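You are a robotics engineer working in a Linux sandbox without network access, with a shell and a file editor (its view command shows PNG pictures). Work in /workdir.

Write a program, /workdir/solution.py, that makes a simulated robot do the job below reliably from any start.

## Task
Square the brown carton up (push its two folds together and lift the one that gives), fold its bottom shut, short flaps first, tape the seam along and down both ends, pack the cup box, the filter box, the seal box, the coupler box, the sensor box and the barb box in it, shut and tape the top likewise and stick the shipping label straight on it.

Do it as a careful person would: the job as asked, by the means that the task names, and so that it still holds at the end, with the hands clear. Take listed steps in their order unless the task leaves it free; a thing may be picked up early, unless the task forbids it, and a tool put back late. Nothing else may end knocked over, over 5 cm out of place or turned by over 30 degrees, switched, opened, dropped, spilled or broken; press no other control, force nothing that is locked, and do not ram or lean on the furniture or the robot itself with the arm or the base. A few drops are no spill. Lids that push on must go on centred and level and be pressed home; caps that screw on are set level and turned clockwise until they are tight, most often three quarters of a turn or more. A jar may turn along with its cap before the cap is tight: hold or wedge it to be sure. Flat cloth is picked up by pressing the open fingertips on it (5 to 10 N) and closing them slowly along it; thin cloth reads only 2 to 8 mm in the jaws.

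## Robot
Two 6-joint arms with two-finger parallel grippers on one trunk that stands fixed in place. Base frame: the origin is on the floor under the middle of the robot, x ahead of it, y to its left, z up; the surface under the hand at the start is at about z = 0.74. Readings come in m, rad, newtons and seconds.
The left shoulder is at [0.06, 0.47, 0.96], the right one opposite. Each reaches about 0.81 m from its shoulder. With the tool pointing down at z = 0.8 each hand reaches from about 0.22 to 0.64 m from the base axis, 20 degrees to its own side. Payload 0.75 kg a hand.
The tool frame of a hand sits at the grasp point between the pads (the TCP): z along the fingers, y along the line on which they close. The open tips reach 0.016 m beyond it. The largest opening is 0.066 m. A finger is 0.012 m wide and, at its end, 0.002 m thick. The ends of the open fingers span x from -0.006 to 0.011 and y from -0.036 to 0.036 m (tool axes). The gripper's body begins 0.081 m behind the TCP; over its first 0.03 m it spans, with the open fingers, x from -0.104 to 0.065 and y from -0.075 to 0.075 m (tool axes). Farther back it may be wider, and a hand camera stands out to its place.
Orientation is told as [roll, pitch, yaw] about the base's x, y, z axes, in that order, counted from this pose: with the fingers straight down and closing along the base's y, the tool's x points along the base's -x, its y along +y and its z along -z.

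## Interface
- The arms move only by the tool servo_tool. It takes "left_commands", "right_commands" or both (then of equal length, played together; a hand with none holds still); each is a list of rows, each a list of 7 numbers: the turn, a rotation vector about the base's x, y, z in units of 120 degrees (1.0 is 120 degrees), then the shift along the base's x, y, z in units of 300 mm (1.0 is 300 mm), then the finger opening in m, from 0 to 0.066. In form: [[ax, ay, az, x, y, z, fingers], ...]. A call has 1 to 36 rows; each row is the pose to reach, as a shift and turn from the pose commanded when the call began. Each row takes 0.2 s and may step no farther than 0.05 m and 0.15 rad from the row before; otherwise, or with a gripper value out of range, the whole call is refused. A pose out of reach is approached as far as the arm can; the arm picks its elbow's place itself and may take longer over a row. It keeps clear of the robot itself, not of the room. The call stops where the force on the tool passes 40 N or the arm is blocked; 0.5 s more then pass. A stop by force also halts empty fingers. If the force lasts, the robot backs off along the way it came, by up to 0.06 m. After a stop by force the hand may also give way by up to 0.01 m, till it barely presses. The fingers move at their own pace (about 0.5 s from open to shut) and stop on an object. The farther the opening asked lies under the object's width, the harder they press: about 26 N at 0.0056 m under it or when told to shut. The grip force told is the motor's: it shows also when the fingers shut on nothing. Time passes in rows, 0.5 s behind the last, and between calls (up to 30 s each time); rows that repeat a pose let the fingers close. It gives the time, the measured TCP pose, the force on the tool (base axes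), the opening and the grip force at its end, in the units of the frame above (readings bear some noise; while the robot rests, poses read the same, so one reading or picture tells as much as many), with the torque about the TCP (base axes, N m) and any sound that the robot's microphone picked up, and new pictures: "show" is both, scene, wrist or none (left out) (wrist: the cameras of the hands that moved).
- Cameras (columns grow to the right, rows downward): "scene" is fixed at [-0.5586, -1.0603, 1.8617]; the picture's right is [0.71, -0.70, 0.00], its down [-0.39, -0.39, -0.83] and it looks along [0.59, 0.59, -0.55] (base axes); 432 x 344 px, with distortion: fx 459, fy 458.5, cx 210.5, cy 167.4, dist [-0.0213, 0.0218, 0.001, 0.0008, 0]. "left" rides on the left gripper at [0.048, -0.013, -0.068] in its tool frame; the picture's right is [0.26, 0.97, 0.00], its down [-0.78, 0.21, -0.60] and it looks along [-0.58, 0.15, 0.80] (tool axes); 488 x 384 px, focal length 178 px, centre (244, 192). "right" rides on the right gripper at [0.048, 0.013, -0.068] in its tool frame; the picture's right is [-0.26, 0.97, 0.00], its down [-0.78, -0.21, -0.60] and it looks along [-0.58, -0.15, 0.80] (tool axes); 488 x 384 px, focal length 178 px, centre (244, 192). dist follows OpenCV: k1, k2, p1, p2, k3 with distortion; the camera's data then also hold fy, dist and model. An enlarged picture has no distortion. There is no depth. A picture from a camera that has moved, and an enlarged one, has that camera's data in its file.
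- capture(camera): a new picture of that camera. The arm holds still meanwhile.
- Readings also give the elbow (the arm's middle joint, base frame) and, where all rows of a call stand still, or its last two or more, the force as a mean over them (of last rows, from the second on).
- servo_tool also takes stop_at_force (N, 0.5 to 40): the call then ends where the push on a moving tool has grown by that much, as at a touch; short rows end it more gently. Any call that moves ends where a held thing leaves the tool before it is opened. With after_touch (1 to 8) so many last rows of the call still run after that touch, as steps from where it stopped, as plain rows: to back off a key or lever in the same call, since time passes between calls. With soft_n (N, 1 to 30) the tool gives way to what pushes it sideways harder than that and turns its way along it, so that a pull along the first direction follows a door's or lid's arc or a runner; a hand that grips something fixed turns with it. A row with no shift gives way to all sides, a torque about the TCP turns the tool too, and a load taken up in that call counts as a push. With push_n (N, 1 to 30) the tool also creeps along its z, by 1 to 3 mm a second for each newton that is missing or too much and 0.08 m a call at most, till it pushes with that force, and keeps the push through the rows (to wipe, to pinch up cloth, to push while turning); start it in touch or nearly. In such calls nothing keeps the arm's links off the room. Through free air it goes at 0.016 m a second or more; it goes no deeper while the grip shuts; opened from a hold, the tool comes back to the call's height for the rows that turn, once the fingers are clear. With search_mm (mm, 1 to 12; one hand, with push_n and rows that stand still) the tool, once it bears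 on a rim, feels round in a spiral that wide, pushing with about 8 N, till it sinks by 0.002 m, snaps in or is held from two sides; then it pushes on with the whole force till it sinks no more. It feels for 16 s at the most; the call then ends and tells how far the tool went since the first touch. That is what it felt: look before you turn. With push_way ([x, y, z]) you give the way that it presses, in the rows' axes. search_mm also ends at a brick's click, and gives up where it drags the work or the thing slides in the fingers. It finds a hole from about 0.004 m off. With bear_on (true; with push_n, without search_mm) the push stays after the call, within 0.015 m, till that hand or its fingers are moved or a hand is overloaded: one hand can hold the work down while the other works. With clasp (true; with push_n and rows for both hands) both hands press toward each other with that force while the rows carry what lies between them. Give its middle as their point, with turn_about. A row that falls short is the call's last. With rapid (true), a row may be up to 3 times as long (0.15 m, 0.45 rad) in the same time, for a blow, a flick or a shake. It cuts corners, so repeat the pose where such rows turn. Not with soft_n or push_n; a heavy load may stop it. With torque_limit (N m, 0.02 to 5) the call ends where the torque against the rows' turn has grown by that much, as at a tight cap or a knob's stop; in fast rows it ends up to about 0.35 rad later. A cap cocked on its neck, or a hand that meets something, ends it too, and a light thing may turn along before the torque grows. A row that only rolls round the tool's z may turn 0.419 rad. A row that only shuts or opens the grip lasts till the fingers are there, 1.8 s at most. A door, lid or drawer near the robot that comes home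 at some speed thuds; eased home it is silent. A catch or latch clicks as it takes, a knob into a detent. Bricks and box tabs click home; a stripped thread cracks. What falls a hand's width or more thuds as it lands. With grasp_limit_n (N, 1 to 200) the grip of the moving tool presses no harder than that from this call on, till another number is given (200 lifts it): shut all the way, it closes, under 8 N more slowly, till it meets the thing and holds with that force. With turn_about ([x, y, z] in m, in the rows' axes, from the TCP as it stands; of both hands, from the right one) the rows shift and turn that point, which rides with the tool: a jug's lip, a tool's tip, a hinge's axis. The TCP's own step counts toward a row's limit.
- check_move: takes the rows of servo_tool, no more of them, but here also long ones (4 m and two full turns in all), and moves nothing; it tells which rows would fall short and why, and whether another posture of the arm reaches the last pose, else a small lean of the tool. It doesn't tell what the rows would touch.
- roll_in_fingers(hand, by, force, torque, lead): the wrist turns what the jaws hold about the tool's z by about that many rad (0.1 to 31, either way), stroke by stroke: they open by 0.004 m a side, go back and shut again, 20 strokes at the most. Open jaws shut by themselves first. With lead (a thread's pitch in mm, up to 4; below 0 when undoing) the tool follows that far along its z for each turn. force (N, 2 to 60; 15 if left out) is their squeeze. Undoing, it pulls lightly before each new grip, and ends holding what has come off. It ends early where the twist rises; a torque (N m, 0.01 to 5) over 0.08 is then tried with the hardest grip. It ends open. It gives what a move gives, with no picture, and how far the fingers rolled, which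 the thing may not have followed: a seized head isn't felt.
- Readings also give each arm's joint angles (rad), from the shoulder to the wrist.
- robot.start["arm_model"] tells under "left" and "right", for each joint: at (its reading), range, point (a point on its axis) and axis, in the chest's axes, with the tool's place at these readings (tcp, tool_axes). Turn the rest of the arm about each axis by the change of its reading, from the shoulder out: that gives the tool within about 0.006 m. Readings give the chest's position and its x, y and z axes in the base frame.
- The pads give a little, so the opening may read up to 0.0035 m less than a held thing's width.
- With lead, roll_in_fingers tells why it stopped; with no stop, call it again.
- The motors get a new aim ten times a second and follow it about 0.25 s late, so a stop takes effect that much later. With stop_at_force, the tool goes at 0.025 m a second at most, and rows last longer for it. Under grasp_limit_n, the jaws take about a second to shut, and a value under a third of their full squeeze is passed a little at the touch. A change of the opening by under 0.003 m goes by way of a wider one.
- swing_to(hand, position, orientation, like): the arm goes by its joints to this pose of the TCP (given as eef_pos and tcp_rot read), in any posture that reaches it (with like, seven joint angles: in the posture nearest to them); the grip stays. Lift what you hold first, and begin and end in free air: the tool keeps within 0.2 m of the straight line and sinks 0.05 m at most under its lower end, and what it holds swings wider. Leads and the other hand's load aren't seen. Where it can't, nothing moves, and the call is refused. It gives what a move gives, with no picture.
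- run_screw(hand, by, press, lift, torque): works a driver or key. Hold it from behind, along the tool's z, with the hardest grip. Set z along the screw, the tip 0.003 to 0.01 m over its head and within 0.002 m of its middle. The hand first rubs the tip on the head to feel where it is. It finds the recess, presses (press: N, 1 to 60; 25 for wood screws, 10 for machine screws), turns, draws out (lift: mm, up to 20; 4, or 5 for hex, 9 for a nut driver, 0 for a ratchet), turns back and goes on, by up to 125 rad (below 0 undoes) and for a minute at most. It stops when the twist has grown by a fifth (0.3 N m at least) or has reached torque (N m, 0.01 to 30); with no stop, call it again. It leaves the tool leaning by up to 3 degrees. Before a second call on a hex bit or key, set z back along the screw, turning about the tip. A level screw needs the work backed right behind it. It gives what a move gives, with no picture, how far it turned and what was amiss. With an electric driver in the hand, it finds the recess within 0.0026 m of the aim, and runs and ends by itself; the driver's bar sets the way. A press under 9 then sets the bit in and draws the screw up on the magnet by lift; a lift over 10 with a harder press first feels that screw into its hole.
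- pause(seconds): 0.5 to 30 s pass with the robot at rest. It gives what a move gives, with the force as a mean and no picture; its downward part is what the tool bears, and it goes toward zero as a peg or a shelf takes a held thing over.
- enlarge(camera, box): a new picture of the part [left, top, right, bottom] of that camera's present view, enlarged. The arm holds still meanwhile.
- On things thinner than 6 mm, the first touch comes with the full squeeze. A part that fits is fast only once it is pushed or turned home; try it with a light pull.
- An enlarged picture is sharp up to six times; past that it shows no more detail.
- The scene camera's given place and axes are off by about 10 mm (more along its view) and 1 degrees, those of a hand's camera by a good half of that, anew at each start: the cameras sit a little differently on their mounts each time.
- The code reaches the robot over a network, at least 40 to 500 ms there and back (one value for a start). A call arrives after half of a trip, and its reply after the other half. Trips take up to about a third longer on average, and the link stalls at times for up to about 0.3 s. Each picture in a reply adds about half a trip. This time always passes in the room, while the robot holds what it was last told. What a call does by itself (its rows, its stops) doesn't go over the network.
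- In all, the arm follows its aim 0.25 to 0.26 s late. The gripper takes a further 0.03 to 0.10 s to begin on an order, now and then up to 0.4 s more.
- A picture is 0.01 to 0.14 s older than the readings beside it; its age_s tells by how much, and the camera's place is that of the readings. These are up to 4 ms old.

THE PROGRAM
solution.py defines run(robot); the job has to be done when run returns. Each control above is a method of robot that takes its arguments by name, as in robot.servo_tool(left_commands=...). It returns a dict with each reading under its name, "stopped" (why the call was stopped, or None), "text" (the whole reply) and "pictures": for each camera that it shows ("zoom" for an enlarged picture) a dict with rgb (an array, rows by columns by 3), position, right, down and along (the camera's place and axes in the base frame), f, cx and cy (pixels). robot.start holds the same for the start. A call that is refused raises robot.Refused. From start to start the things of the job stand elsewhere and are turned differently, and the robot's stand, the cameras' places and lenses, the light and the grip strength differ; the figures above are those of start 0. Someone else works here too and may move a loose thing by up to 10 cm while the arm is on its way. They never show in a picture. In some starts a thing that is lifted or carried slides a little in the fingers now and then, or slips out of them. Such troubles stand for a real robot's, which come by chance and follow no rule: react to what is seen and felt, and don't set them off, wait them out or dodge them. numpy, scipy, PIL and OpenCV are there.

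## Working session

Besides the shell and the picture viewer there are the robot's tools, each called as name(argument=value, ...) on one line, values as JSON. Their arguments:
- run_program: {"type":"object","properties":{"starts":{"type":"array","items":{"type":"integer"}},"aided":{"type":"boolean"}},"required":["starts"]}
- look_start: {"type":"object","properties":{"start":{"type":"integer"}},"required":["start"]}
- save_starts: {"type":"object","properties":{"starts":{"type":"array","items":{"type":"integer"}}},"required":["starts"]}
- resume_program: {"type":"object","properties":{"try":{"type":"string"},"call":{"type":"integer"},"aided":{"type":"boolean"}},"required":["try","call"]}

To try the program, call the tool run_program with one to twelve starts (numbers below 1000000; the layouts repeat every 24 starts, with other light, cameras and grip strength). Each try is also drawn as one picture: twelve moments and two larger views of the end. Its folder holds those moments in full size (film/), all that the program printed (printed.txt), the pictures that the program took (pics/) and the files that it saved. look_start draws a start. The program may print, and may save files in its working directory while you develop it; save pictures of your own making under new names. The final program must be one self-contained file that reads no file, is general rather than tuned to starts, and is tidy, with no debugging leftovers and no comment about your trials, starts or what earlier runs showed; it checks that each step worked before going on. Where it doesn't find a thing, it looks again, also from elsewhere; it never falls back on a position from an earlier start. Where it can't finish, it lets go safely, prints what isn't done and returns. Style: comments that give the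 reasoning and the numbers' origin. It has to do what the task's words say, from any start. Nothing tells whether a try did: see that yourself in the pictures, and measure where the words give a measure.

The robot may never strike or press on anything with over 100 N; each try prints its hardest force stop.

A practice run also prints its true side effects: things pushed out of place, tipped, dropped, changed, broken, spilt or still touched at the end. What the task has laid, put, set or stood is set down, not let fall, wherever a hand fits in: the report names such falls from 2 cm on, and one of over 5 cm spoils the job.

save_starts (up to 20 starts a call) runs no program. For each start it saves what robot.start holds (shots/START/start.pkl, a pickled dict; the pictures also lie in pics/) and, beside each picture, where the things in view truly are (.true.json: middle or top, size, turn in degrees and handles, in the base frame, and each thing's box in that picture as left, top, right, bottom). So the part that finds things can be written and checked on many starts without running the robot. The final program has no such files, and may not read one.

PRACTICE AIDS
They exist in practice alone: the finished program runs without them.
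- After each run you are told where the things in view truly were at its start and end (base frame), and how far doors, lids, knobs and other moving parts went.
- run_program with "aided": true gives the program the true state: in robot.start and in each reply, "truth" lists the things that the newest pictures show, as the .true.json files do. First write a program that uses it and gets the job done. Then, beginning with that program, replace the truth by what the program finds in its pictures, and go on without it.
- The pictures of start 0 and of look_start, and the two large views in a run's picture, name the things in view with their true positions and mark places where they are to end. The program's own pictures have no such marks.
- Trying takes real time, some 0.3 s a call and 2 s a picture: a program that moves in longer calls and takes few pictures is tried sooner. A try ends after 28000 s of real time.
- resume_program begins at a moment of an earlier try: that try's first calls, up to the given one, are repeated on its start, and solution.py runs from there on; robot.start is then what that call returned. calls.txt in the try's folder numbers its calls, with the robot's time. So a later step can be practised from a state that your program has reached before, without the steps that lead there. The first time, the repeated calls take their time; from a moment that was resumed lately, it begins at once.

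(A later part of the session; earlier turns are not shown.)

```bash
cd /workdir && sed -n 1,400p src/50_job.py
```

```text
# ---------------------------------------------------------------- the job

# Where the fingertips go to look at a thing: back toward the robot, out to the arm's own side,
# and up, as shares of the distance. The later ones serve when the thing is not found.
VANTAGES = np.array([[-.25, .7, .75], [-.15, .35, 1.05], [.1, .9, .85]])
ABOVE = np.array([[-.3, 0, 1], [-.5, .3, 1.7], [-.1, -.2, 1.6]])
PARKED = Posture(np.array([.1, -.45, 1.9, 0, 1.5, .1]), WIDE)
# Postures between picking up and taping, in which the gun's weight cannot twist it in the fingers.
GUN_RAISED, GUN_READY = np.array([[.05, 0, 1.9, 1.35, -.4, -2.5], [.1, 0, 1.9, -1.15, -.4, 1.7]])
LABEL_SPOT = -0.025, -0.036
PEEL = np.array([[-.03, 0, .003], [-.04, 0, .02]])
CREASE = 2.7  # N at the fingertips that fold a flap


def one_finger(point, R, gap, side, push=ZERO):
    """The pose that puts the fingertip which lies toward side on the point."""
    return Pose(point - R[:, 1] * np.sign(R[:, 1] @ side) * (gap / 2 + 0.001), R, gap, push)


def on_label(middle, yaw, tilt, gap=0.0):
    """The right fingers on the near right corner of a label whose near third is bent up by tilt.

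    They come from the side, as the wrist would be too near the shoulder in line with the label.
    """
    bend = spin(1, np.radians(tilt))
    corner = bend @ [-0.025, -0.022, 0] - LABEL_LENGTH / 6 * EX
    return Pose(middle + yawed(yaw) @ corner, yawed(yaw) @ bend @ axes(yawed(55)[:, 0], y=UP), gap)


class Job(Rig):
    """The steps of the job. Each begins by looking, so that it can be run again after a mishap."""

    def __init__(self, robot):
        super().__init__(robot)
        self.edge = self.carton = self.label = self.box_home = None
        self.gun = self.gun_home = self.gun_axes = self.seat = self.handle = None
        self.shear, self.flaps = 2.0, np.zeros(2)
        self.boxes = {}
        self.ceiling = FEEDER  # top of the highest thing that the hands have to pass over

    def both(self, pose_of, values):
        return {arm: [pose_of(arm.side, value) for value in values] for arm in self.arms}

    def reach(self, paths):
        self.approach(paths, self.ceiling + 0.025)

    def park(self, arms):
        self.travel({arm: PARKED for arm in arms}, self.ceiling + 0.025)

    # ------------------------------------------------------------ looking

    def view(self, arms, target, vantage):
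        goals = {}
        for arm in arms:
            away = vantage * [1, arm.side, 1]
            R = axes(-away, -EX) @ spin(1, 0.1)  # keeps the thing off the picture's upper edge
            goals[arm] = Posture(arm.solve(Pose(target + away, R, WIDE)), WIDE)
            goals[arm] = goals[arm]._replace(q=arm.raised(goals[arm].q, self.ceiling + 0.025))
        self.travel(goals, self.ceiling + 0.025)
        return self.look(arms)

    def seek(self, name, arms, target, vantages, colour, shape, guess, pitch, span, enough=0.6):
        """Finds a thing near where it was last, or else farther off and from more places."""
        views = []
        for vantage in vantages:
            views = views[-2:] + self.view(arms, target, vantage)
            for reach in (0, np.array(span)):
                values, quality = find(views, colour, shape, guess, pitch, reach)
                if quality > enough:
                    return values
        raise Mishap('the %s is not to be seen as it should be' % name)

    def see_sleeve(self):
        middle = self.carton.at(-HALF_WIDTH * cos(self.shear), 0, HALF_WIDTH * sin(self.shear))
        *spot, self.shear = self.seek(
            'carton', self.arms, middle, 0.33 * VANTAGES, 'card', sleeve, [*self.carton.spot, self.shear],
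            [.03, .03, 10, 25], [.12, .15, 20, 75], 0.75)
        self.carton = Stand(*spot, TABLE)

    def see_carton(self, shut=False):
        rim = self.carton.rim
        if shut:
            shape, flaps = lambda *spot: Stand(*spot, rim).faces(90, 90), []
        else:
            shape, flaps = lambda *v: Stand(*v[:3], rim).faces(*v[3:]), self.flaps
        count = 3 + len(flaps)
        values = self.seek('carton', self.arms, self.carton.at(0, 0, -0.03), 0.32 * VANTAGES, 'card', shape,
                           [*self.carton.spot, *flaps], [.025, .025, 10, 15, 15][:count],
                           [.125, .125, 40, 0, 0][:count], 0.75)
        self.carton, self.flaps = Stand(*values[:3], rim), values[3:]

    def see_gun(self):
        self.gun = self.seek('tape gun', [self.right], np.r_[self.gun[:2], GUN_LEVEL], 0.24 * ABOVE, 'red',
                             lying_gun, self.gun, [.02, .02, 12], [.14, .14, 48])

    def see_label(self):
        self.label = self.seek('label', [self.right], np.r_[self.label[:2], FEEDER], 0.15 * ABOVE, 'white',
                               flat_label, self.label, [.02, .02, 15], [.12, .12, 30], 0.45)

    def see_box(self, name):
        self.boxes[name] = self.seek(
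            name + ' box', [self.left], np.r_[self.boxes[name][:2], BOARD], 0.19 * ABOVE, BOXES[name],
            small_box, self.boxes[name], [.015, .015, 30], [.12, .12, 60], 0.4)

    def survey(self):
        """Calibrates the arms and finds everything on the table."""
        for arm in self.arms:
            self.anchor(arm)
        views = []
        for q in CALIBRATION:
            self.travel({arm: Posture(q + arm.offset, WIDE) for arm in self.arms}, 0.9)
            views += self.look(self.arms)
        doubt = calibrate(self.arms, views)
        for arm in self.arms:
            arm.adopt(Posture(CALIBRATION[-1] + arm.offset, WIDE))
            arm.grey = grey_of([view for view in views if view.arm is arm])
        if doubt > 0.003:
            raise Mishap('the cameras saw too little to calibrate the arms')
        self.chart(views[:2] + views[-2:])

    def chart(self, views):
        """Searches the whole of the table that the arms reach, in views from high above."""
        left, right = views[::2], views[1::2]
        self.edge = table_edge(views[:2])
        spot, _ = find(views, 'card', lambda *v: sleeve(*v, 2), [.45, .1, 90], [.05, .05, 15], [.15, .25, 30])
        self.carton = Stand(*spot, TABLE)
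        self.gun, _ = find(right, 'red', lying_gun, [.45, -.3, 0], [.025, .025, 20], [.175, .225, 20])
        self.label, _ = find(right, 'white', flat_label, [.48, -.47, 0], [.025, .025, 20], [.175, .2, 20])
        for name, colour in BOXES.items():
            spot, _ = find(left, colour, small_box, [.5, .4, 0], [.02, .02, 45], [.26, .28, 0])
            self.boxes[name], _ = find(left, colour, small_box, spot, [.01, .01, 30], [0, 0, 90])

    # ------------------------------------------------------------ choosing places

    def inside_edge(self, margin):
        return self.edge[0] + 0.03 * self.edge[1] + margin

    def room(self, points):
        """How far these points keep from the gun and from the board under the boxes, in plan."""
        gun = np.array([GUN_ROLL, ZERO, GUN_GRIP, [-.235, .034, 0], [-.29, .034, 0]]) - GUN_GRIP
        discs = [(c, r) for c, r in zip(placed([gun], *self.gun)[0], [.057, .02, 0, 0, 0])]
        discs += [(spot, 0.06) for spot in self.boxes.values()]
        return min(norm(np.array(points)[:, :2] - c[:2], axis=1).min() - r for c, r in discs)

    def squaring_spot(self):
        """A place for the flat carton with room for a hand at each fold, and near the robot."""
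        def merit(spot):
            flat, far = Stand(*spot, TABLE), -END - 2 * HALF_WIDTH
            points = [flat.at(s, n) for s in (END, far) for n in np.linspace(-.13, .13, 7)]
            points += [flat.at(s, n) for s in (END + .025, far - .055) for n in (-.03, .03)]
            feeder = norm(flat.at(far - 0.08, 0)[:2] - self.label[:2]) - 0.11  # from the right camera
            return (min(self.room(points), feeder, 0.02) - 0.1 * abs(spot[0] - 0.4)
                    - 0.05 * abs(spot[1] - 0.12) - 0.0005 * abs(spot[2] - 90))

        nearest = max(0.36, self.inside_edge(0.09))
        return np.array(max(itertools.product(nearest + np.arange(0, .07, .02), np.arange(-.04, .25, .01),
                                              (82, 90, 98)), key=merit))

    def taping_spot(self):
        """The seam has to lie square to the right arm for the gun to reach down both ends."""
        x = max(0.39, self.inside_edge(0.11))
        shoulder = self.right.shoulder
        y = max(shoulder[1] + np.sqrt(0.575 ** 2 - (x - shoulder[0]) ** 2), self.gun[1] + 0.245)
        return np.array([x, y, 90 + heading([x, y] - shoulder[:2])])

    def packing_spot(self):
        """As near to the left arm as leaves its hand room between the spread flaps and the boxes."""
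        x = max(0.37, self.inside_edge(0.065))
        y = min(spot[1] - 0.155 - np.sqrt(max(0, 0.11 ** 2 - max(0, spot[0] - x - HALF_WIDTH) ** 2))
                for spot in self.boxes.values())
        shoulder = self.left.shoulder
        return np.array([x, np.clip(y, shoulder[1] - np.sqrt(0.575 ** 2 - (x - shoulder[0]) ** 2), 0.1), 90])

    # ------------------------------------------------------------ squaring up

    def slide_flat(self, spot):
        """Slides the flat carton along the table under two fingertips."""
        def pressing(side, t, height=0.0, force=6):
            flat = self.carton.toward(spot, t)
            point = flat.at(0.06, 0, 0.008) if side > 0 else flat.at(-0.09, 0, 0.012)
            return Pose(point + height * UP, flat.leaning(25 * side, -15, -flat.n), 0, -force * UP)

        self.reach(self.both(lambda side, t: pressing(side, t, 0.05, 0), (0, 1)))
        self.move(self.both(lambda side, v: pressing(side, 0, *v), ((0, 0), (0, 6))), 0.012)
        self.move(self.both(pressing, np.linspace(0, 1, 5)), 0.008, rest=2)
        self.move(self.both(lambda side, v: pressing(side, 1, *v), ((0, 0), (0.06, 0))), 0.015)

    def square_up(self):
        self.see_sleeve()
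        spot = self.squaring_spot()
        for _ in range(2):
            if self.shear < 10 and (abs(self.carton.spot - spot) > [.015, .01, 4]).any():
                self.slide_flat(spot)
                self.carton = Stand(*spot, TABLE)
                self.see_sleeve()
        for height in (0.0065, 0.005, 0.008, 0.0035):
            if self.shear < 12:
                self.crack_open(height)
                self.see_sleeve()
        if 12 <= self.shear < 72:
            self.open_sleeve(np.clip(self.carton.spot[1] - spot[1] + 0.12, 0, 0.12))
            self.see_sleeve()
        if not 72 <= self.shear < 108:
            raise Mishap('the carton is not square')

    def crack_open(self, height):
        """Pushes the two folds together and lifts the right one, till the creases take a set.

        The flat carton lies only 3 mm off its dead point, so it gives only if the fingertips'
        corners meet each fold between its two layers. The right corners are set at this height.
        """
        flat = self.carton

        def hand(side, angle=2.0, squeeze=0.0, down=0.0, out=-0.004, up=0.0):
            lean = ramp(angle, [10, 60], [16, 32])
            left = flat.at(0.11, 0, 0.012 * sin(lean))
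            right = flat.at(-0.11 - 0.16 * cos(angle), 0, 0.16 * (sin(angle) - sin(2)) + height)
            R = flat.leaning(side * lean, 0, side * flat.s)
            return Pose((left if side > 0 else right) + 0.006 * R[:, 0] + flat.way(side * out, 0, up), R, 0.04,
                        side * squeeze * unit(right - left) - down * (side > 0) * UP)

        def arc(*angles):
            self.move(self.both(lambda side, angle: hand(side, angle, ramp(angle, [15, 40], [8, 4]), 4), angles),
                      0.005, rest=2)
            return norm(self.left.now().p - self.right.now().p)

        self.reach(self.both(lambda side, up: hand(side, out=0.014, up=up), (0.07, 0)))
        self.move(self.both(lambda side, up: hand(side, out=0.014, up=up), (0.004,)), 0.012)
        self.feel_table()
        self.move(self.both(lambda side, v: hand(side, out=v[0], up=v[1] * (side > 0)),
                            ((0.014, 0.005), (0.003, 0.001), (-0.004, 0))), 0.003)
        self.move(self.both(lambda side, down: hand(side, down=down), (4,)), rest=1)
        # By 25 degrees the folds have come 9 mm closer, unless the carton merely tilts or has slipped.
        if 0.004 < arc(2) - arc(10, 18, 25) < 0.018:
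            self.ceiling, self.shear = TABLE + 0.1, 26.0
            arc(35, 45, 55, 60, 50, 40, 30)
        else:
            self.move(self.both(hand, (25, 15, 6)), 0.006)
        self.move({arm: [shifted(arm.pose, flat.way(arm.side * out, 0, up), push=ZERO)
                         for out, up in ((0, 0), (0.015, 0.003), (0.025, 0.06))] for arm in self.arms}, 0.008)

    def open_sleeve(self, slide):
        """Takes the right fold on along its arc, well past square: the card springs back by half.

        The left fingers stand against their fold as a stop, and slide the carton toward the right
        arm. The right ones straddle theirs, so that it cannot slip up past them.
        """
        flat, first, fork = self.carton, self.shear, 0.04

        def hand(side, angle, share=1.0):
            left = flat.at(0.11 - slide * ramp(angle, [first + 10, 90], [0, 1]), 0)
            right = left + flat.way(-0.22 - 0.16 * cos(angle), 0, 0.16 * sin(angle))
            push = share * side * 3.5 * unit(right - left)
            if side > 0:
                R = flat.leaning(ramp(angle, [30, 100], [20, 52]), 0, -flat.n)
                return Pose(left + flat.way(0.003, 0, ramp(angle, [30, 90], [.003, .008])), R, 0.002, push)
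            lean = ramp(angle, [20, 70, 135], [30, 45, 25])
            R, slope = flat.leaning(-lean, 0, -flat.n), max(angle, 90 - lean)
            inset = fork * (cos(lean) + sin(lean) * cos(slope) / sin(slope)) - 2 * SKIN
            return one_finger(right + flat.way(inset, 0, 3 * SKIN), R, fork, flat.s,
                              push if angle < 115 else push * UP)

        def beside(side, out, up):
            return shifted(hand(side, first, 0), flat.way(side * out, 0, up))

        arcs = self.both(hand, np.linspace(first, 112, 10))
        self.reach({arm: [beside(arm.side, 0.015, 0.07)] + arcs[arm] for arm in self.arms})
        self.move(self.both(lambda side, out: beside(side, out, out / 5), (0.015, 0)), 0.008)
        self.ceiling = TABLE + 2 * (HALF_WIDTH + SKIN)
        self.move(arcs, 0.008)
        self.move({self.left: [shifted(self.left.pose, flat.way(*by), push=ZERO)
                               for by in ((.04, 0, .03), (.25, 0, .15))], self.right: hand(-1, 116)}, 0.02)
        self.move({self.right: [hand(-1, angle) for angle in (125, 132, 138)]}, 0.006, rest=5)
        back = [shifted(hand(-1, angle, 0), flat.way(0, 0, ramp(angle, [90, 135], [.025, 0])))
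                for angle in range(135, 80, -10)]
        self.move({self.right: back + [shifted(back[-1], flat.way(-0.03, 0, 0.04))]}, 0.008)
        self.carton, self.shear = Stand(*flat.at(-slide, 0)[:2], flat.spot[2], TABLE), 84.0

    def feel_table(self):
        """Presses the fingertips on the table: the cameras leave an arm's height a few mm off."""
        self.move({arm: shifted(arm.pose, (TABLE - arm.pose.p[2]) * UP, push=-4 * UP) for arm in self.arms},
                  0.004, rest=2)
        for arm in self.arms:
            p, R = arm.now()[:2]
            lowest = p[2] - 0.006 * abs(R[2, 0]) - arm.gap / 2 * abs(R[2, 1])
            arm.shoulder[2] += np.clip(TABLE - lowest, -0.006, 0.006)
            arm.adopt(arm.posture)

    # ------------------------------------------------------------ carrying the carton

    def carry(self, hold, shares, force):
        """Clasps the end walls, lifts the carton a little, and takes it through hold(side, share)."""
        def clasp(side, share, lift=0.0, out=0.0, squeeze=force):
            pose, s = hold(side, share)
            return shifted(pose, lift * UP + side * out * s, push=-side * squeeze * s)

        way = self.both(lambda side, share: clasp(side, share, 0.012), shares)
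        self.reach({arm: [clasp(arm.side, 0, 0.07, 0.03, 0)] + way[arm] for arm in self.arms})
        self.move(self.both(lambda side, out: clasp(side, 0, 0, out, 0), (0.018,)), 0.02)
        self.move(self.both(lambda side, squeeze: clasp(side, 0, 0, 0, squeeze), (0, force)), 0.005, rest=2)
        if norm(self.left.now().p - self.right.now().p) < 2 * END - 0.012:
            raise Mishap('the carton is not between the hands')
        self.move(way, 0.009)
        self.move(self.both(lambda side, v: clasp(side, 1, 0, *v), ((0, force), (0.003, 0))), 0.004, rest=2)
        self.move(self.both(lambda side, v: clasp(side, 1, *v, 0), ((0.005, 0.025), (0.07, 0.04))), 0.012)

    def stand_up(self):
        """Rolls the lying carton away from the robot onto its top flaps."""
        self.see_sleeve()
        lying, slant = self.carton, cos(self.shear) / sin(self.shear)
        start = Stand(*lying.at(-HALF_WIDTH * slant, 0)[:2], lying.spot[2], TABLE)
        spot = np.array([max(0.39, self.inside_edge(0.11)), max(0.0, self.gun[1] + 0.31), 90])

        def hold(side, share):
            now, roll = start.toward(spot, share), 90 * share
            M = turned(now.s, roll)
            middle = now.at(0, 0, 0.083 * cos(roll) + 0.128 * sin(roll))
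            R = M @ now.leaning(side * (70 + 19.9 * share), 0, -UP)
            return Pose(middle + M @ now.way(side * END - 0.035 * slant, -0.005, 0.035), R, 0.055), now.s

        self.carry(hold, np.linspace(0, 1, 7), 5)
        self.carton, self.ceiling = Stand(*spot, UPSIDE_DOWN), UPSIDE_DOWN + FLAP

    def pinch(self, stand, end, angle, gap):
        """The fingers astride a short flap, from above and leaning a little toward the robot."""
        along = stand.way(-end * sin(angle), 0, cos(angle))
        return Pose(stand.on_short(end, angle, 0.05), axes(sin(15) * stand.n - cos(15) * along, -stand.n), gap)

    def pinch_short_flaps(self, paths):
        self.reach({arm: [backed(path[0], 0.06, gap=0.05)] + path for arm, path in paths.items()})
        self.move({arm: path[0]._replace(gap=0.05) for arm, path in paths.items()}, 0.02)
        self.move({arm: path[0] for arm, path in paths.items()}, rest=3)

    def release_flaps(self):
        self.grip(self.arms, 0.04)
        self.move({arm: backed(arm.pose, 0.06) for arm in self.arms}, 0.02)

    def bring_to_gun(self):
        """Lifts the open carton by its short flaps to the taping place."""
        self.see_carton()
        start, spot, short = self.carton, self.taping_spot(), self.flaps[0]
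        if (abs(start.spot - spot) < [.02, .02, 6]).all():
            return

        def hold(side, v):
            share, angle, lift = v
            return shifted(self.pinch(start.toward(spot, share), side, angle, 0), lift * UP)

        way = [(0, angle, 0) for angle in np.linspace(short, 0, 4)]
        way += [(share, 0, 0.012) for share in np.linspace(0, 1, 9)]
        way += [(1, 0, 0)]
        self.pinch_short_flaps(self.both(hold, way))
        self.ceiling = start.rim + FLAP
        self.move(self.both(hold, way), 0.008)
        self.release_flaps()
        self.carton, self.flaps[0] = Stand(*spot, start.rim), short / 2

    def turn_back(self):
        """Brings the taped carton's ends round to face the arms, the only way that both can roll it."""
        self.see_carton(shut=True)
        start, spot = self.carton, self.packing_spot()
        spot[:2] = max(spot[0], self.inside_edge(0.1)), max(spot[1], self.gun[1] + 0.3)

        def hold(side, share):
            now = start.toward(spot, share)
            R = now.leaning(20 * side, -25 * (side < 0), side * now.s)
            return Pose(now.at(side * (END + 0.005), 0, -0.028), R, 0.03), now.s

        self.carry(hold, np.linspace(0, 1, 9), 4)
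        self.carton = Stand(*spot, UPSIDE_DOWN)

    def turn_over(self):
        self.see_carton(shut=True)
        start, spot = Stand(*self.carton.spot, TABLE), self.packing_spot()
        before = 0.11  # height of the grip, which lies near the centre of gravity
        after = UPSIDE_DOWN + SKIN - TABLE - before

        def hold(side, share):
            now, roll = start.toward(spot, share), 180 * share
            height = 0.083 * sin(roll) + max(before * cos(roll), -after * cos(roll))
            tilt = ramp(share, [0, 1], [20, -30])  # keeps the wrists above the things on the table
            R = turned(now.s, roll) @ axes(now.way(-side * cos(tilt), 0, -sin(tilt)), UP)
            return Pose(now.at(side * END, 0, height + 0.04 * sin(roll)), R, 0.06), now.s

        self.carry(hold, np.linspace(0, 1, 13), 6)
        self.carton, self.flaps, self.ceiling = Stand(*spot, UPRIGHT), np.zeros(2), UPRIGHT + FLAP

    # ------------------------------------------------------------ folding and taping

    def fold_short_flaps(self):
        """Pushes both short flaps down against each other; the right fingers then hold both."""
        c = self.carton

        def pushing(side, angle, off=0.0, force=CREASE):
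            push = -force * c.way(side * cos(angle), 0, sin(angle))
            if side > 0:
                return Pose(c.on_short(1, angle, 0.055, off + 0.006, 0.02), c.leaning(42, 0, -UP), 0.05, push)
            R = c.leaning(ramp(angle, [0, 80], [0, -25]), ramp(angle, [20, 80], [-30, -21]), -c.n)
            return one_finger(c.on_short(-1, angle, 0.06, off + 0.003, 0.02), R, 0.06, -c.s, push)
```

```bash
cd /workdir && sed -n 400,780p src/50_job.py
```

```text
        first = min(self.flaps[0], 0)
        arcs = self.both(pushing, (15, 30, 45, 60, 75, 88))
        self.reach({arm: [shifted(pushing(arm.side, first, 0.015, 0), 0.05 * UP)] + arcs[arm] for arm in self.arms})
        self.move(self.both(lambda side, off: pushing(side, first, off, 0), (0.015, 0)), 0.012)
        self.move(arcs, 0.006)
        R = self.right.pose.R
        self.move({self.right: [one_finger(c.at(0.045, 0.02, 0.018), R, 0.06, c.s, -CREASE * UP),
                                one_finger(c.at(0.05, 0.02), R, 0.06, c.s, -CREASE * UP)]}, 0.006)
        self.move({self.left: [shifted(self.left.pose, c.way(*by), push=ZERO) for by in ((.02, 0, .03), (.12, 0, .06))],
                   self.right: self.right.pose._replace(push=-4 * UP)}, 0.02)

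    def fold_long_flaps(self):
        """Folds the long flaps over the short ones and leaves the left fingers pressing on both.

        A crease is stiffer than the carton is heavy, so a lone push would only shove the carton.
        The left hand bends the far flap in a pinch, till it keeps the short ones down, and holds
        against the right hand's push on the near flap.
        """
        c, left, right, first = self.carton, self.left, self.right, self.flaps[1]

        def pinching(angle, gap=0.0, push=ZERO):
            along = c.way(0, -sin(angle), cos(angle))
            R = axes(-cos(25) * c.s - sin(25) * along, -along)
            return Pose(c.on_long(1, angle, 0.048, 0, 0.08), R, gap, push)

        def near(angle, off=0.0, force=1.35 * CREASE):
            # The fingers lie in the arm's own plane, so that the wrist can pass through straight.
            point, lean = c.on_long(-1, angle, 0.06, 0.006 + off, 0.02), ramp(angle, [-45, 0], [70, 40])
            R = axes(sin(lean) * unit((point - right.shoulder) * [1, 1, 0]) - cos(lean) * UP, -UP)
            return Pose(point, R, 0.02, force * c.way(0, cos(angle), -sin(angle)))

        def far(angle, off=0.0):
            return Pose(c.on_long(1, angle, 0.05, 0.006 + off, 0.08),
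                        c.leaning(40, ramp(angle, [30, 90], [25, 8]), c.s), 0.01, -ramp(angle, [30, 90], [0, 5]) * UP)

        bend = [pinching(angle) for angle in np.linspace(first, 40, 8)]
        self.glide(left, [], [backed(bend[0], 0.07, gap=0.04)] + bend + [pinching(60)])
        self.move({left: pinching(first, 0.04)}, 0.018)
        self.grip([left], 0)
        self.move({left: bend}, 0.006)
        arc = [near(angle) for angle in np.linspace(first + 15, 90, 8)]
        self.move({right: backed(right.pose, 0.04)}, 0.015)
        self.glide(right, [c.at(0.02, -0.05, 0.125), near(first, 0.04).p + 0.06 * UP], [near(first, 0.03, 0)] + arc)
        self.move({left: [pinching(50), pinching(60)], right: near(first, 0, 0)}, 0.01)
        self.move({right: arc, left: [pinching(60, 0, -pose.push * [1, 1, 0]) for pose in arc]}, 0.006)
        self.move({left: [pinching(angle) for angle in (50, 40, 30)]}, 0.008)
        self.grip([left], 0.04)
        self.move({left: backed(left.pose, 0.07)}, 0.015)
        arc = [far(angle) for angle in range(30, 91, 10)]
        self.glide(left, [], [shifted(far(30, 0.03), c.way(0.06, 0, 0.03))] + arc)
        self.move({left: far(30, 0.03)}, 0.015)
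        self.move({left: arc}, 0.006)
        # The far finger stays put while the other one crosses the seam and comes down beyond it.
        spot, R = c.at(0.08, 0.034, SKIN), left.pose.R
        self.move({left: [one_finger(spot, R, gap, c.n, -5 * UP) for gap in np.linspace(0.01, WIDE, 12)]})
        self.move({left: one_finger(spot, c.leaning(40, 0, c.s), WIDE, c.n, -12 * UP)}, 0.005)
        self.move({right: [shifted(right.pose, c.way(*by), push=ZERO)
                           for by in ((0, -.03, .05), (-.1, -.05, .12))]}, 0.015)
        self.ceiling = c.rim + 0.01
        if abs(c.local(left.now().p)[2] - SKIN) > 0.012:
            raise Mishap('the flaps are not down')

    def take_gun(self):
        right = self.right
        self.see_gun()
        if self.gun_home is None:
            self.gun_home = self.gun
        grasp = Pose(np.r_[self.gun[:2], GUN_LEVEL + GUN_GRIP[2]], yawed(self.gun[2]) @ GUN_IN_HAND, 0.05)
        self.reach({right: [backed(grasp, 0.08), grasp]})
        self.move({right: grasp}, 0.015, rest=1)
        self.grip([right], 0)
        if not 0.012 < right.gap < 0.03:
            raise Mishap('the tape gun is not in the hand')
        right.holds, self.handle = 'tape gun', right.gap
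        self.hold_gun(0, 0, 0, 0)
        self.move({right: self.rearing(self.gun)}, 0.009)
        self.travel({right: Posture(GUN_RAISED, 0)}, TABLE)
        self.travel({right: Posture(GUN_READY, 0)}, FEEDER + 0.025)

    def hold_gun(self, *seat):
        """Tells the right arm where the gun sits in its fingers."""
        right, self.seat = self.right, np.array(seat, float)
        right.point, self.gun_axes = seated_gun(*seat)
        right.load = GUN_WEIGHT, right.point + self.gun_axes @ GUN_MIDDLE
        right.hull = np.vstack([HULL, right.point + GUN_HULL @ self.gun_axes.T])

    def see_seat(self):
        view, = self.look([self.right])
        self.hold_gun(*gun_seat(view, self.right.now(), self.seat))

    def wielding(self, roller, G, push=ZERO):
        """The hand's pose for this place of the roller and these axes of the gun."""
        R = G @ self.gun_axes.T
        return Pose(roller - R @ self.right.point, R, 0, push)

    def rearing(self, spot):
        """Poses that rear the gun up on its nose before it leaves the table.

        Lifted level, its weight would twist it round in any grip under 27 N.
        """
        nose = np.r_[spot[:2], GUN_LEVEL] + yawed(spot[2]) @ (GUN_HULL[0] - GUN_GRIP * [1, 1, 0])
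        poses = []
        for share in np.linspace(0, 1, 9):
            G = yawed(spot[2] - 35 * share ** 2) @ turned(EY, 45 * share) @ turned(EX, 60 * share)
            poses.append(self.wielding(nose - G @ GUN_HULL[0] - 0.004 * share * UP, G, -1.0 * UP))
        return poses + [shifted(poses[-1], [-0.02, 0, 0.08], push=ZERO)]

    def put_gun_back(self):
        right, way = self.right, self.rearing(self.gun_home)[::-1]
        if right.posture.q[5] > 0:
            self.travel({right: Posture(GUN_READY, 0)}, self.ceiling + 0.025)
        self.travel({right: Posture(GUN_RAISED, 0)}, FEEDER + 0.025)
        self.travel({right: Posture(right.solve(way[0]), 0)}, TABLE + 0.05)
        self.move({right: way}, 0.009)
        down = right.pose._replace(push=ZERO)
        right.unload()
        self.move({right: down}, rest=1)
        self.grip([right], 0.05)
        self.move({right: backed(right.pose, 0.08)}, 0.02)

    def roller(self, s, z, lean, push=ZERO):
        """The gun's roller in the seam's plane, with its handle leaning toward the left arm."""
        c = self.carton
        x, y = -c.way(sin(lean), 0, cos(lean)), c.way(-cos(lean), 0, sin(lean))
        return self.wielding(c.at(s, 0, z), np.column_stack([x, y, np.cross(x, y)]), push)

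    def feel_pry(self, way):
        """The fingers part by about 0.27 mm for each degree that the handle turns between them."""
        self.hold_gun(*self.seat[:3], way * max(0, self.right.gap - self.handle - 0.0002) / 0.00027)

    def roll(self, stations, inward):
        """Rolls through stations (s, z, lean) on one face of the carton, pressing inward.

        The tape takes from 4.3 N on. The arm presses as hard as meant only if it is aimed at the
        very spot where it is stopped, so the aim follows the face, and the gun as it gives way.
        """
        c, right, depth = self.carton, self.right, 0.0
        for s, z, lean in stations:
            push = ramp(abs(self.seat[3]), [8, 16, 26], [6, 5, 4.5]) * inward
            self.move({right: shifted(self.roller(s, z, lean, push), depth * inward)}, 0.004)
            p, R = right.now()[:2]
            self.feel_pry(np.sign(np.cross(push, R @ right.point) @ R[:, 2]))
            depth = np.clip((p + R @ right.point - c.at(s, 0, z)) @ inward, -0.015, 0.015)
        print('   roll: depth %.1f pry %.1f' % (depth * 1e3, self.seat[3]))
        return depth

    def ease(self):
        """Stops pressing, and takes back the turn by which the hand made up for the gun's."""
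        right = self.right
        R = right.pose.R @ yawed(self.seat[3])
        self.move({right: right.pose._replace(R=R, push=ZERO)}, 0.006)
        self.feel_pry(np.sign(self.seat[3]))

    def run_tape(self):
        """Rolls the tape up the right end, along the seam and down the left end, and cuts it.

        On the ends the gun leans away from the wall, which shortens the lever that pries it from
        the fingers.
        """
        c, left, right, roller = self.carton, self.left, self.right, self.roller
        wall, top, leg = END + ROLLER, SKIN + ROLLER, -0.046
        self.travel({right: Posture(right.solve(roller(-wall - 0.02, 0.03, -40), -1), 0)}, c.rim + 0.01)
        self.see_seat()
        self.move({right: [roller(-wall - 0.012, leg, -45), roller(-wall, leg, -45)]}, 0.01)
        self.heard = ''
        start = self.roll([(-wall, z, -45) for z in (leg, leg, leg, -0.035, -0.02, -0.002)], c.s) - wall
        self.ease()
        self.move({right: [roller(start, 0.022, -35), roller(-0.107, 0.022, 5), roller(-0.107, top, 5)]}, 0.005)
        self.roll([(s, top, 5) for s in (-0.107, -0.107, -0.08, -0.04, 0)], -UP)
        if self.heard.count('rip') < 3:
            raise Mishap('no tape came off the roll')
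        # Half the seam holds the flaps now; the left hand makes way and steadies the carton.
        aside = Pose(c.at(0.02, 0.066, SKIN), c.leaning(25, 35, c.s), 0)
        self.roll([(0, top, -20)], -UP)
        self.move({left: [shifted(left.pose, up * UP, push=ZERO) for up in (0, 0.04)]}, 0.01)
        self.glide(left, [aside.p + c.way(0.06, 0.02, 0.04)], [shifted(aside, 0.02 * UP), aside])
        self.move({left: [aside, aside._replace(push=-12 * UP)]}, 0.01, rest=2)
        top -= self.roll([(s, top, lean) for s, lean in ((0, 10), (0.04, 12), (0.08, 20), (0.107, 25))], -UP)
        self.ease()
        steep = 67 if c.rim < UPSIDE_DOWN else 75  # the hand has to clear the robot's platform
        self.move({right: [roller(END + 0.016 * sin(a), top - ROLLER + 0.016 * cos(a), 30 + a / 2)
                           for a in range(0, 91, 15)] + [roller(wall, -0.006, 75)]}, 0.005)
        wall -= self.roll([(wall, z, ramp(z, [leg, -0.02], [steep, 75]))
                           for z in (-0.006, -0.006, -0.006, -0.02, -0.034, leg)], -c.s)
        self.ease()
        # Tipping the gun up brings its blade, 0.0266 m from the roller's axis, against the tape.
        self.heard = ''
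        self.move({right: [roller(wall + max(0, 0.0266 * cos(lean + 23) - ROLLER), leg, lean, -2.5 * c.s)
                           for lean in range(50, 29, -5)]}, 0.004)
        self.move({right: [roller(wall + 0.005, leg, 30), roller(wall + 0.025, leg, 30),
                           roller(wall + 0.03, 0.05, 24)]}, 0.006)
        self.move({right: roller(-0.1, 0.07, -20)}, 0.02)
        self.feel_pry(np.sign(self.seat[3]))
        self.see_seat()
        self.move({left: [backed(left.pose, 0), backed(left.pose, 0.06)]}, 0.012)

    def tape_is_on(self):
        """Looks along the seam from above both ends."""
        c = self.carton
        self.reach(self.both(lambda side, s: Pose(c.at(side * s, 0.02, 0.04), c.leaning(0, -22, side * c.s), WIDE),
                             [0.165]))
        return all([taped(view, c) for view in self.look(self.arms)])

    def shut(self):
        self.see_carton()
        self.fold_short_flaps()
        self.fold_long_flaps()

    def tape(self):
        c = self.carton
        self.carton = Stand(*self.seek(
            'carton', [self.right], c.at(-0.02, 0), 0.27 * VANTAGES, 'card',
            lambda *spot: Stand(*spot, c.rim).faces(90, 90), c.spot, [.01, .01, 4], [.04, .04, 12], 0.7), c.rim)
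        self.take_gun()
        self.run_tape()
        self.put_gun_back()
        print('TAPE', self.tape_is_on())

    def shut_and_tape(self):
        self.shut()
        self.tape()

    # ------------------------------------------------------------ packing

    def spread_flaps(self):
        """Bends all four flaps outward: the hand is as wide as the opening."""
        self.see_carton()
        c = self.carton
        arcs = self.both(lambda side, angle: self.pinch(c, side, angle, 0.008),
                         [*np.linspace(self.flaps[0], -75, 6), -60, -45, -38])
        self.pinch_short_flaps(arcs)
        self.move(arcs, 0.007)
        self.release_flaps()

        def pushing(side, angle, off=0.0, force=4.0):
            return Pose(c.on_long(side, angle, 0.058, -0.005 - off, 0.005 * side),
                        c.leaning(35 * side, 0, side * c.s), 0.002, force * c.way(0, side * cos(angle), sin(angle)))

        arcs = self.both(pushing, (-15, -30, -45, -60, -75, -85))
        self.reach({arm: [shifted(pushing(arm.side, 0, 0.02, 0), 0.06 * UP)] + arcs[arm] for arm in self.arms})
        self.move(self.both(lambda side, off: pushing(side, 0, off, 0), (0.02, 0)), 0.015)
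        self.move(arcs, 0.006, rest=2)
        self.move(self.both(lambda side, angle: pushing(side, angle, 0.01, 0), (-60, -45, -20)), 0.01)
        self.move({arm: shifted(arm.pose, 0.07 * UP) for arm in self.arms})
        self.flaps = np.array([-33.0, -42.0])
        self.see_carton()
        if self.flaps.max() > -18:
            raise Mishap('the flaps do not stay spread')
        self.ceiling = UPRIGHT + FLAP * cos(self.flaps.max())
        self.park([self.right])

    def pack(self, name):
        left, c = self.left, self.carton
        row, file = divmod(list(BOXES).index(name), 2)
        s, n = -0.052 + 0.062 * row, 0.029 - 0.058 * file
        self.see_box(name)
        x, y, yaw = self.boxes[name]
        point, long_way = np.array([x, y, BOARD + 0.019]), yawed(yaw)[:, 0]
        # Near the carton the hand leans away from the flaps and turns its narrower side to them.
        away = (point - c.at(0.155, np.clip(c.local(point)[1], -HALF_WIDTH, HALF_WIDTH))) * [1, 1, 0]
        outward = (point - left.shoulder) * [1, 1, 0]  # and far out it leans to reach
        z = (-UP - ramp(norm(away), [.07, .12], [.27, 0]) * unit(away)
             + ramp(norm(outward), [.57, .72], [0, .8]) * unit(outward))
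        facing = -away if norm(away) < 0.14 else c.s - EX
        grasp = Pose(point, axes(z, long_way * np.sign(long_way @ facing)), 0.062)
        self.reach({left: [backed(grasp, 0.1), grasp]})
        self.move({left: grasp}, 0.02, rest=1)
        self.grip([left], 0.033)
        if not 0.036 < left.gap < 0.046:
            raise Mishap('the %s box is not in the hand' % name)
        left.holds, self.box_home = 'box', left.pose
        self.move({left: backed(left.pose, 0.12)}, 0.02)
        left.hull = np.vstack([HULL, [[.028, 0, .025], [-.028, 0, .025]]])
        self.set_box_down(Pose(c.at(s, n, TABLE + 0.03 - UPRIGHT), c.leaning(-170 * s, -250 * n, c.s), 0.033))

    def set_box_down(self, place):
        left = self.left
        self.reach({left: [backed(place, 0.18), place]})
        self.move({left: place}, 0.018, rest=1)
        left.unload()
        self.grip([left], 0.048)
        self.move({left: backed(left.pose, 0.17)})

    # ------------------------------------------------------------ the label

    def take_label(self):
        right = self.right
        self.see_label()
        middle, yaw = np.r_[self.label[:2], FEEDER - 0.005], self.label[2]
        pinch = on_label(middle, yaw, 12, 0.03)
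        self.reach({right: [shifted(backed(pinch, 0.04), 0.09 * UP), pinch]})
        self.move({right: [backed(pinch, 0.04), pinch]}, 0.012)
        self.grip([right], 0)
        self.move({right: [on_label(middle + yawed(yaw) @ by, yaw, 12) for by in PEEL]}, 0.004)
        self.move({right: shifted(right.pose, 0.12 * UP)}, 0.015)

    def lay_label(self):
        c, left, right = self.carton, self.left, self.right
        middle, yaw = c.at(*LABEL_SPOT, SKIN), c.spot[2] - 180
        way = [on_label(middle + c.way(-ahead, 0, up), yaw, 36)
               for ahead, up in ((.028, .1), (.028, .058), (.012, .04), (.003, .02), (0, .004))]
        self.reach({right: way})
        self.move({right: way}, 0.005)
        press = Pose(middle - 0.025 * c.s, c.leaning(20, 35, c.s), 0)
        self.reach({left: [backed(press, 0.07), press]})
        self.move({left: [press, press._replace(push=-8 * UP)]}, 0.01, rest=2)
        self.grip([right], 0.012)
        self.move({right: [shifted(right.pose, c.way(*by)) for by in ((.02, -.02, .012), (.028, -.028, .03))]}, 0.004)
        self.move({left: [backed(left.pose, 0), backed(left.pose, 0.07)]}, 0.012)
        self.park([left])

    def press_label(self):
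        c, right = self.carton, self.right
        dabs = []
        for s, n in itertools.product((-.019, 0, .019), (-.027, -.009, .009, .027)):
            dab = Pose(c.at(*LABEL_SPOT, SKIN) + c.way(s, n), c.leaning(0, -12, -c.n), 0.055)
            dabs += [shifted(dab, 0.012 * UP), dab, *[dab._replace(push=-12 * UP)] * 3, dab, shifted(dab, 0.012 * UP)]
        self.reach({right: [shifted(dabs[0], 0.04 * UP), dabs[-1]]})
        self.move({right: dabs}, 0.012)
        self.move({right: backed(right.pose, 0.06)})

    def stick_label(self):
        self.see_carton(shut=True)
        self.take_label()
        self.lay_label()
        self.press_label()

    def steps(self):
        return [('look over the table', self.survey), ('square the carton up', self.square_up),
                ('stand it bottom up', self.stand_up), ('bring it to the gun', self.bring_to_gun),
                ('shut and tape the bottom', self.shut_and_tape), ('bring it between the arms', self.turn_back),
                ('turn it over', self.turn_over), ('spread the top flaps', self.spread_flaps),
                *[('pack the %s box' % name, lambda name=name: self.pack(name)) for name in BOXES],
                ('bring it to the gun again', self.bring_to_gun), ('shut and tape the top', self.shut_and_tape),
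                ('stick the label on', self.stick_label), ('take the hands away', lambda: self.park(self.arms))]

    # ------------------------------------------------------------ when a step fails

    def let_go(self):
        """Eases off, puts back what is still held, and draws the hands clear."""
        for arm in self.arms:
            if arm.holds and arm.gap < NARROWEST[arm.holds]:
                arm.unload()
        self.move({arm: arm.pose._replace(push=ZERO, gap=arm.pose.gap if arm.holds else max(arm.gap, 0.025))
                   for arm in self.arms}, rest=2)
        low = [arm for arm in self.arms if arm.pose.p[2] < self.ceiling + 0.02 and not arm.holds]
        if low:
            self.move({arm: backed(arm.pose, 0.05) for arm in low}, 0.01)
        if self.right.holds:
            self.put_gun_back()
        if self.left.holds:
            self.set_box_down(self.box_home)
        self.park(self.arms)
        for arm in self.arms:
            self.anchor(arm)

    def succeeds(self, name, step):
        try:
            step()
        except (Mishap, self.robot.Refused) as trouble:
            print('Trying to %s: %s.' % (name, trouble))
            return False
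        return True

    def attempt(self, name, step):
        for _ in range(3):
            if self.succeeds(name, step):
                return True
            if not any(self.succeeds('let go', self.let_go) for _ in range(3)):
                break
        return False


def run(robot):
    job = Job(robot)
    steps = job.steps()
    while steps and job.attempt(*steps[0]):
        steps.pop(0)
    print('Not done: %s.' % '; '.join(name for name, _ in steps) if steps else 'Done.')
```

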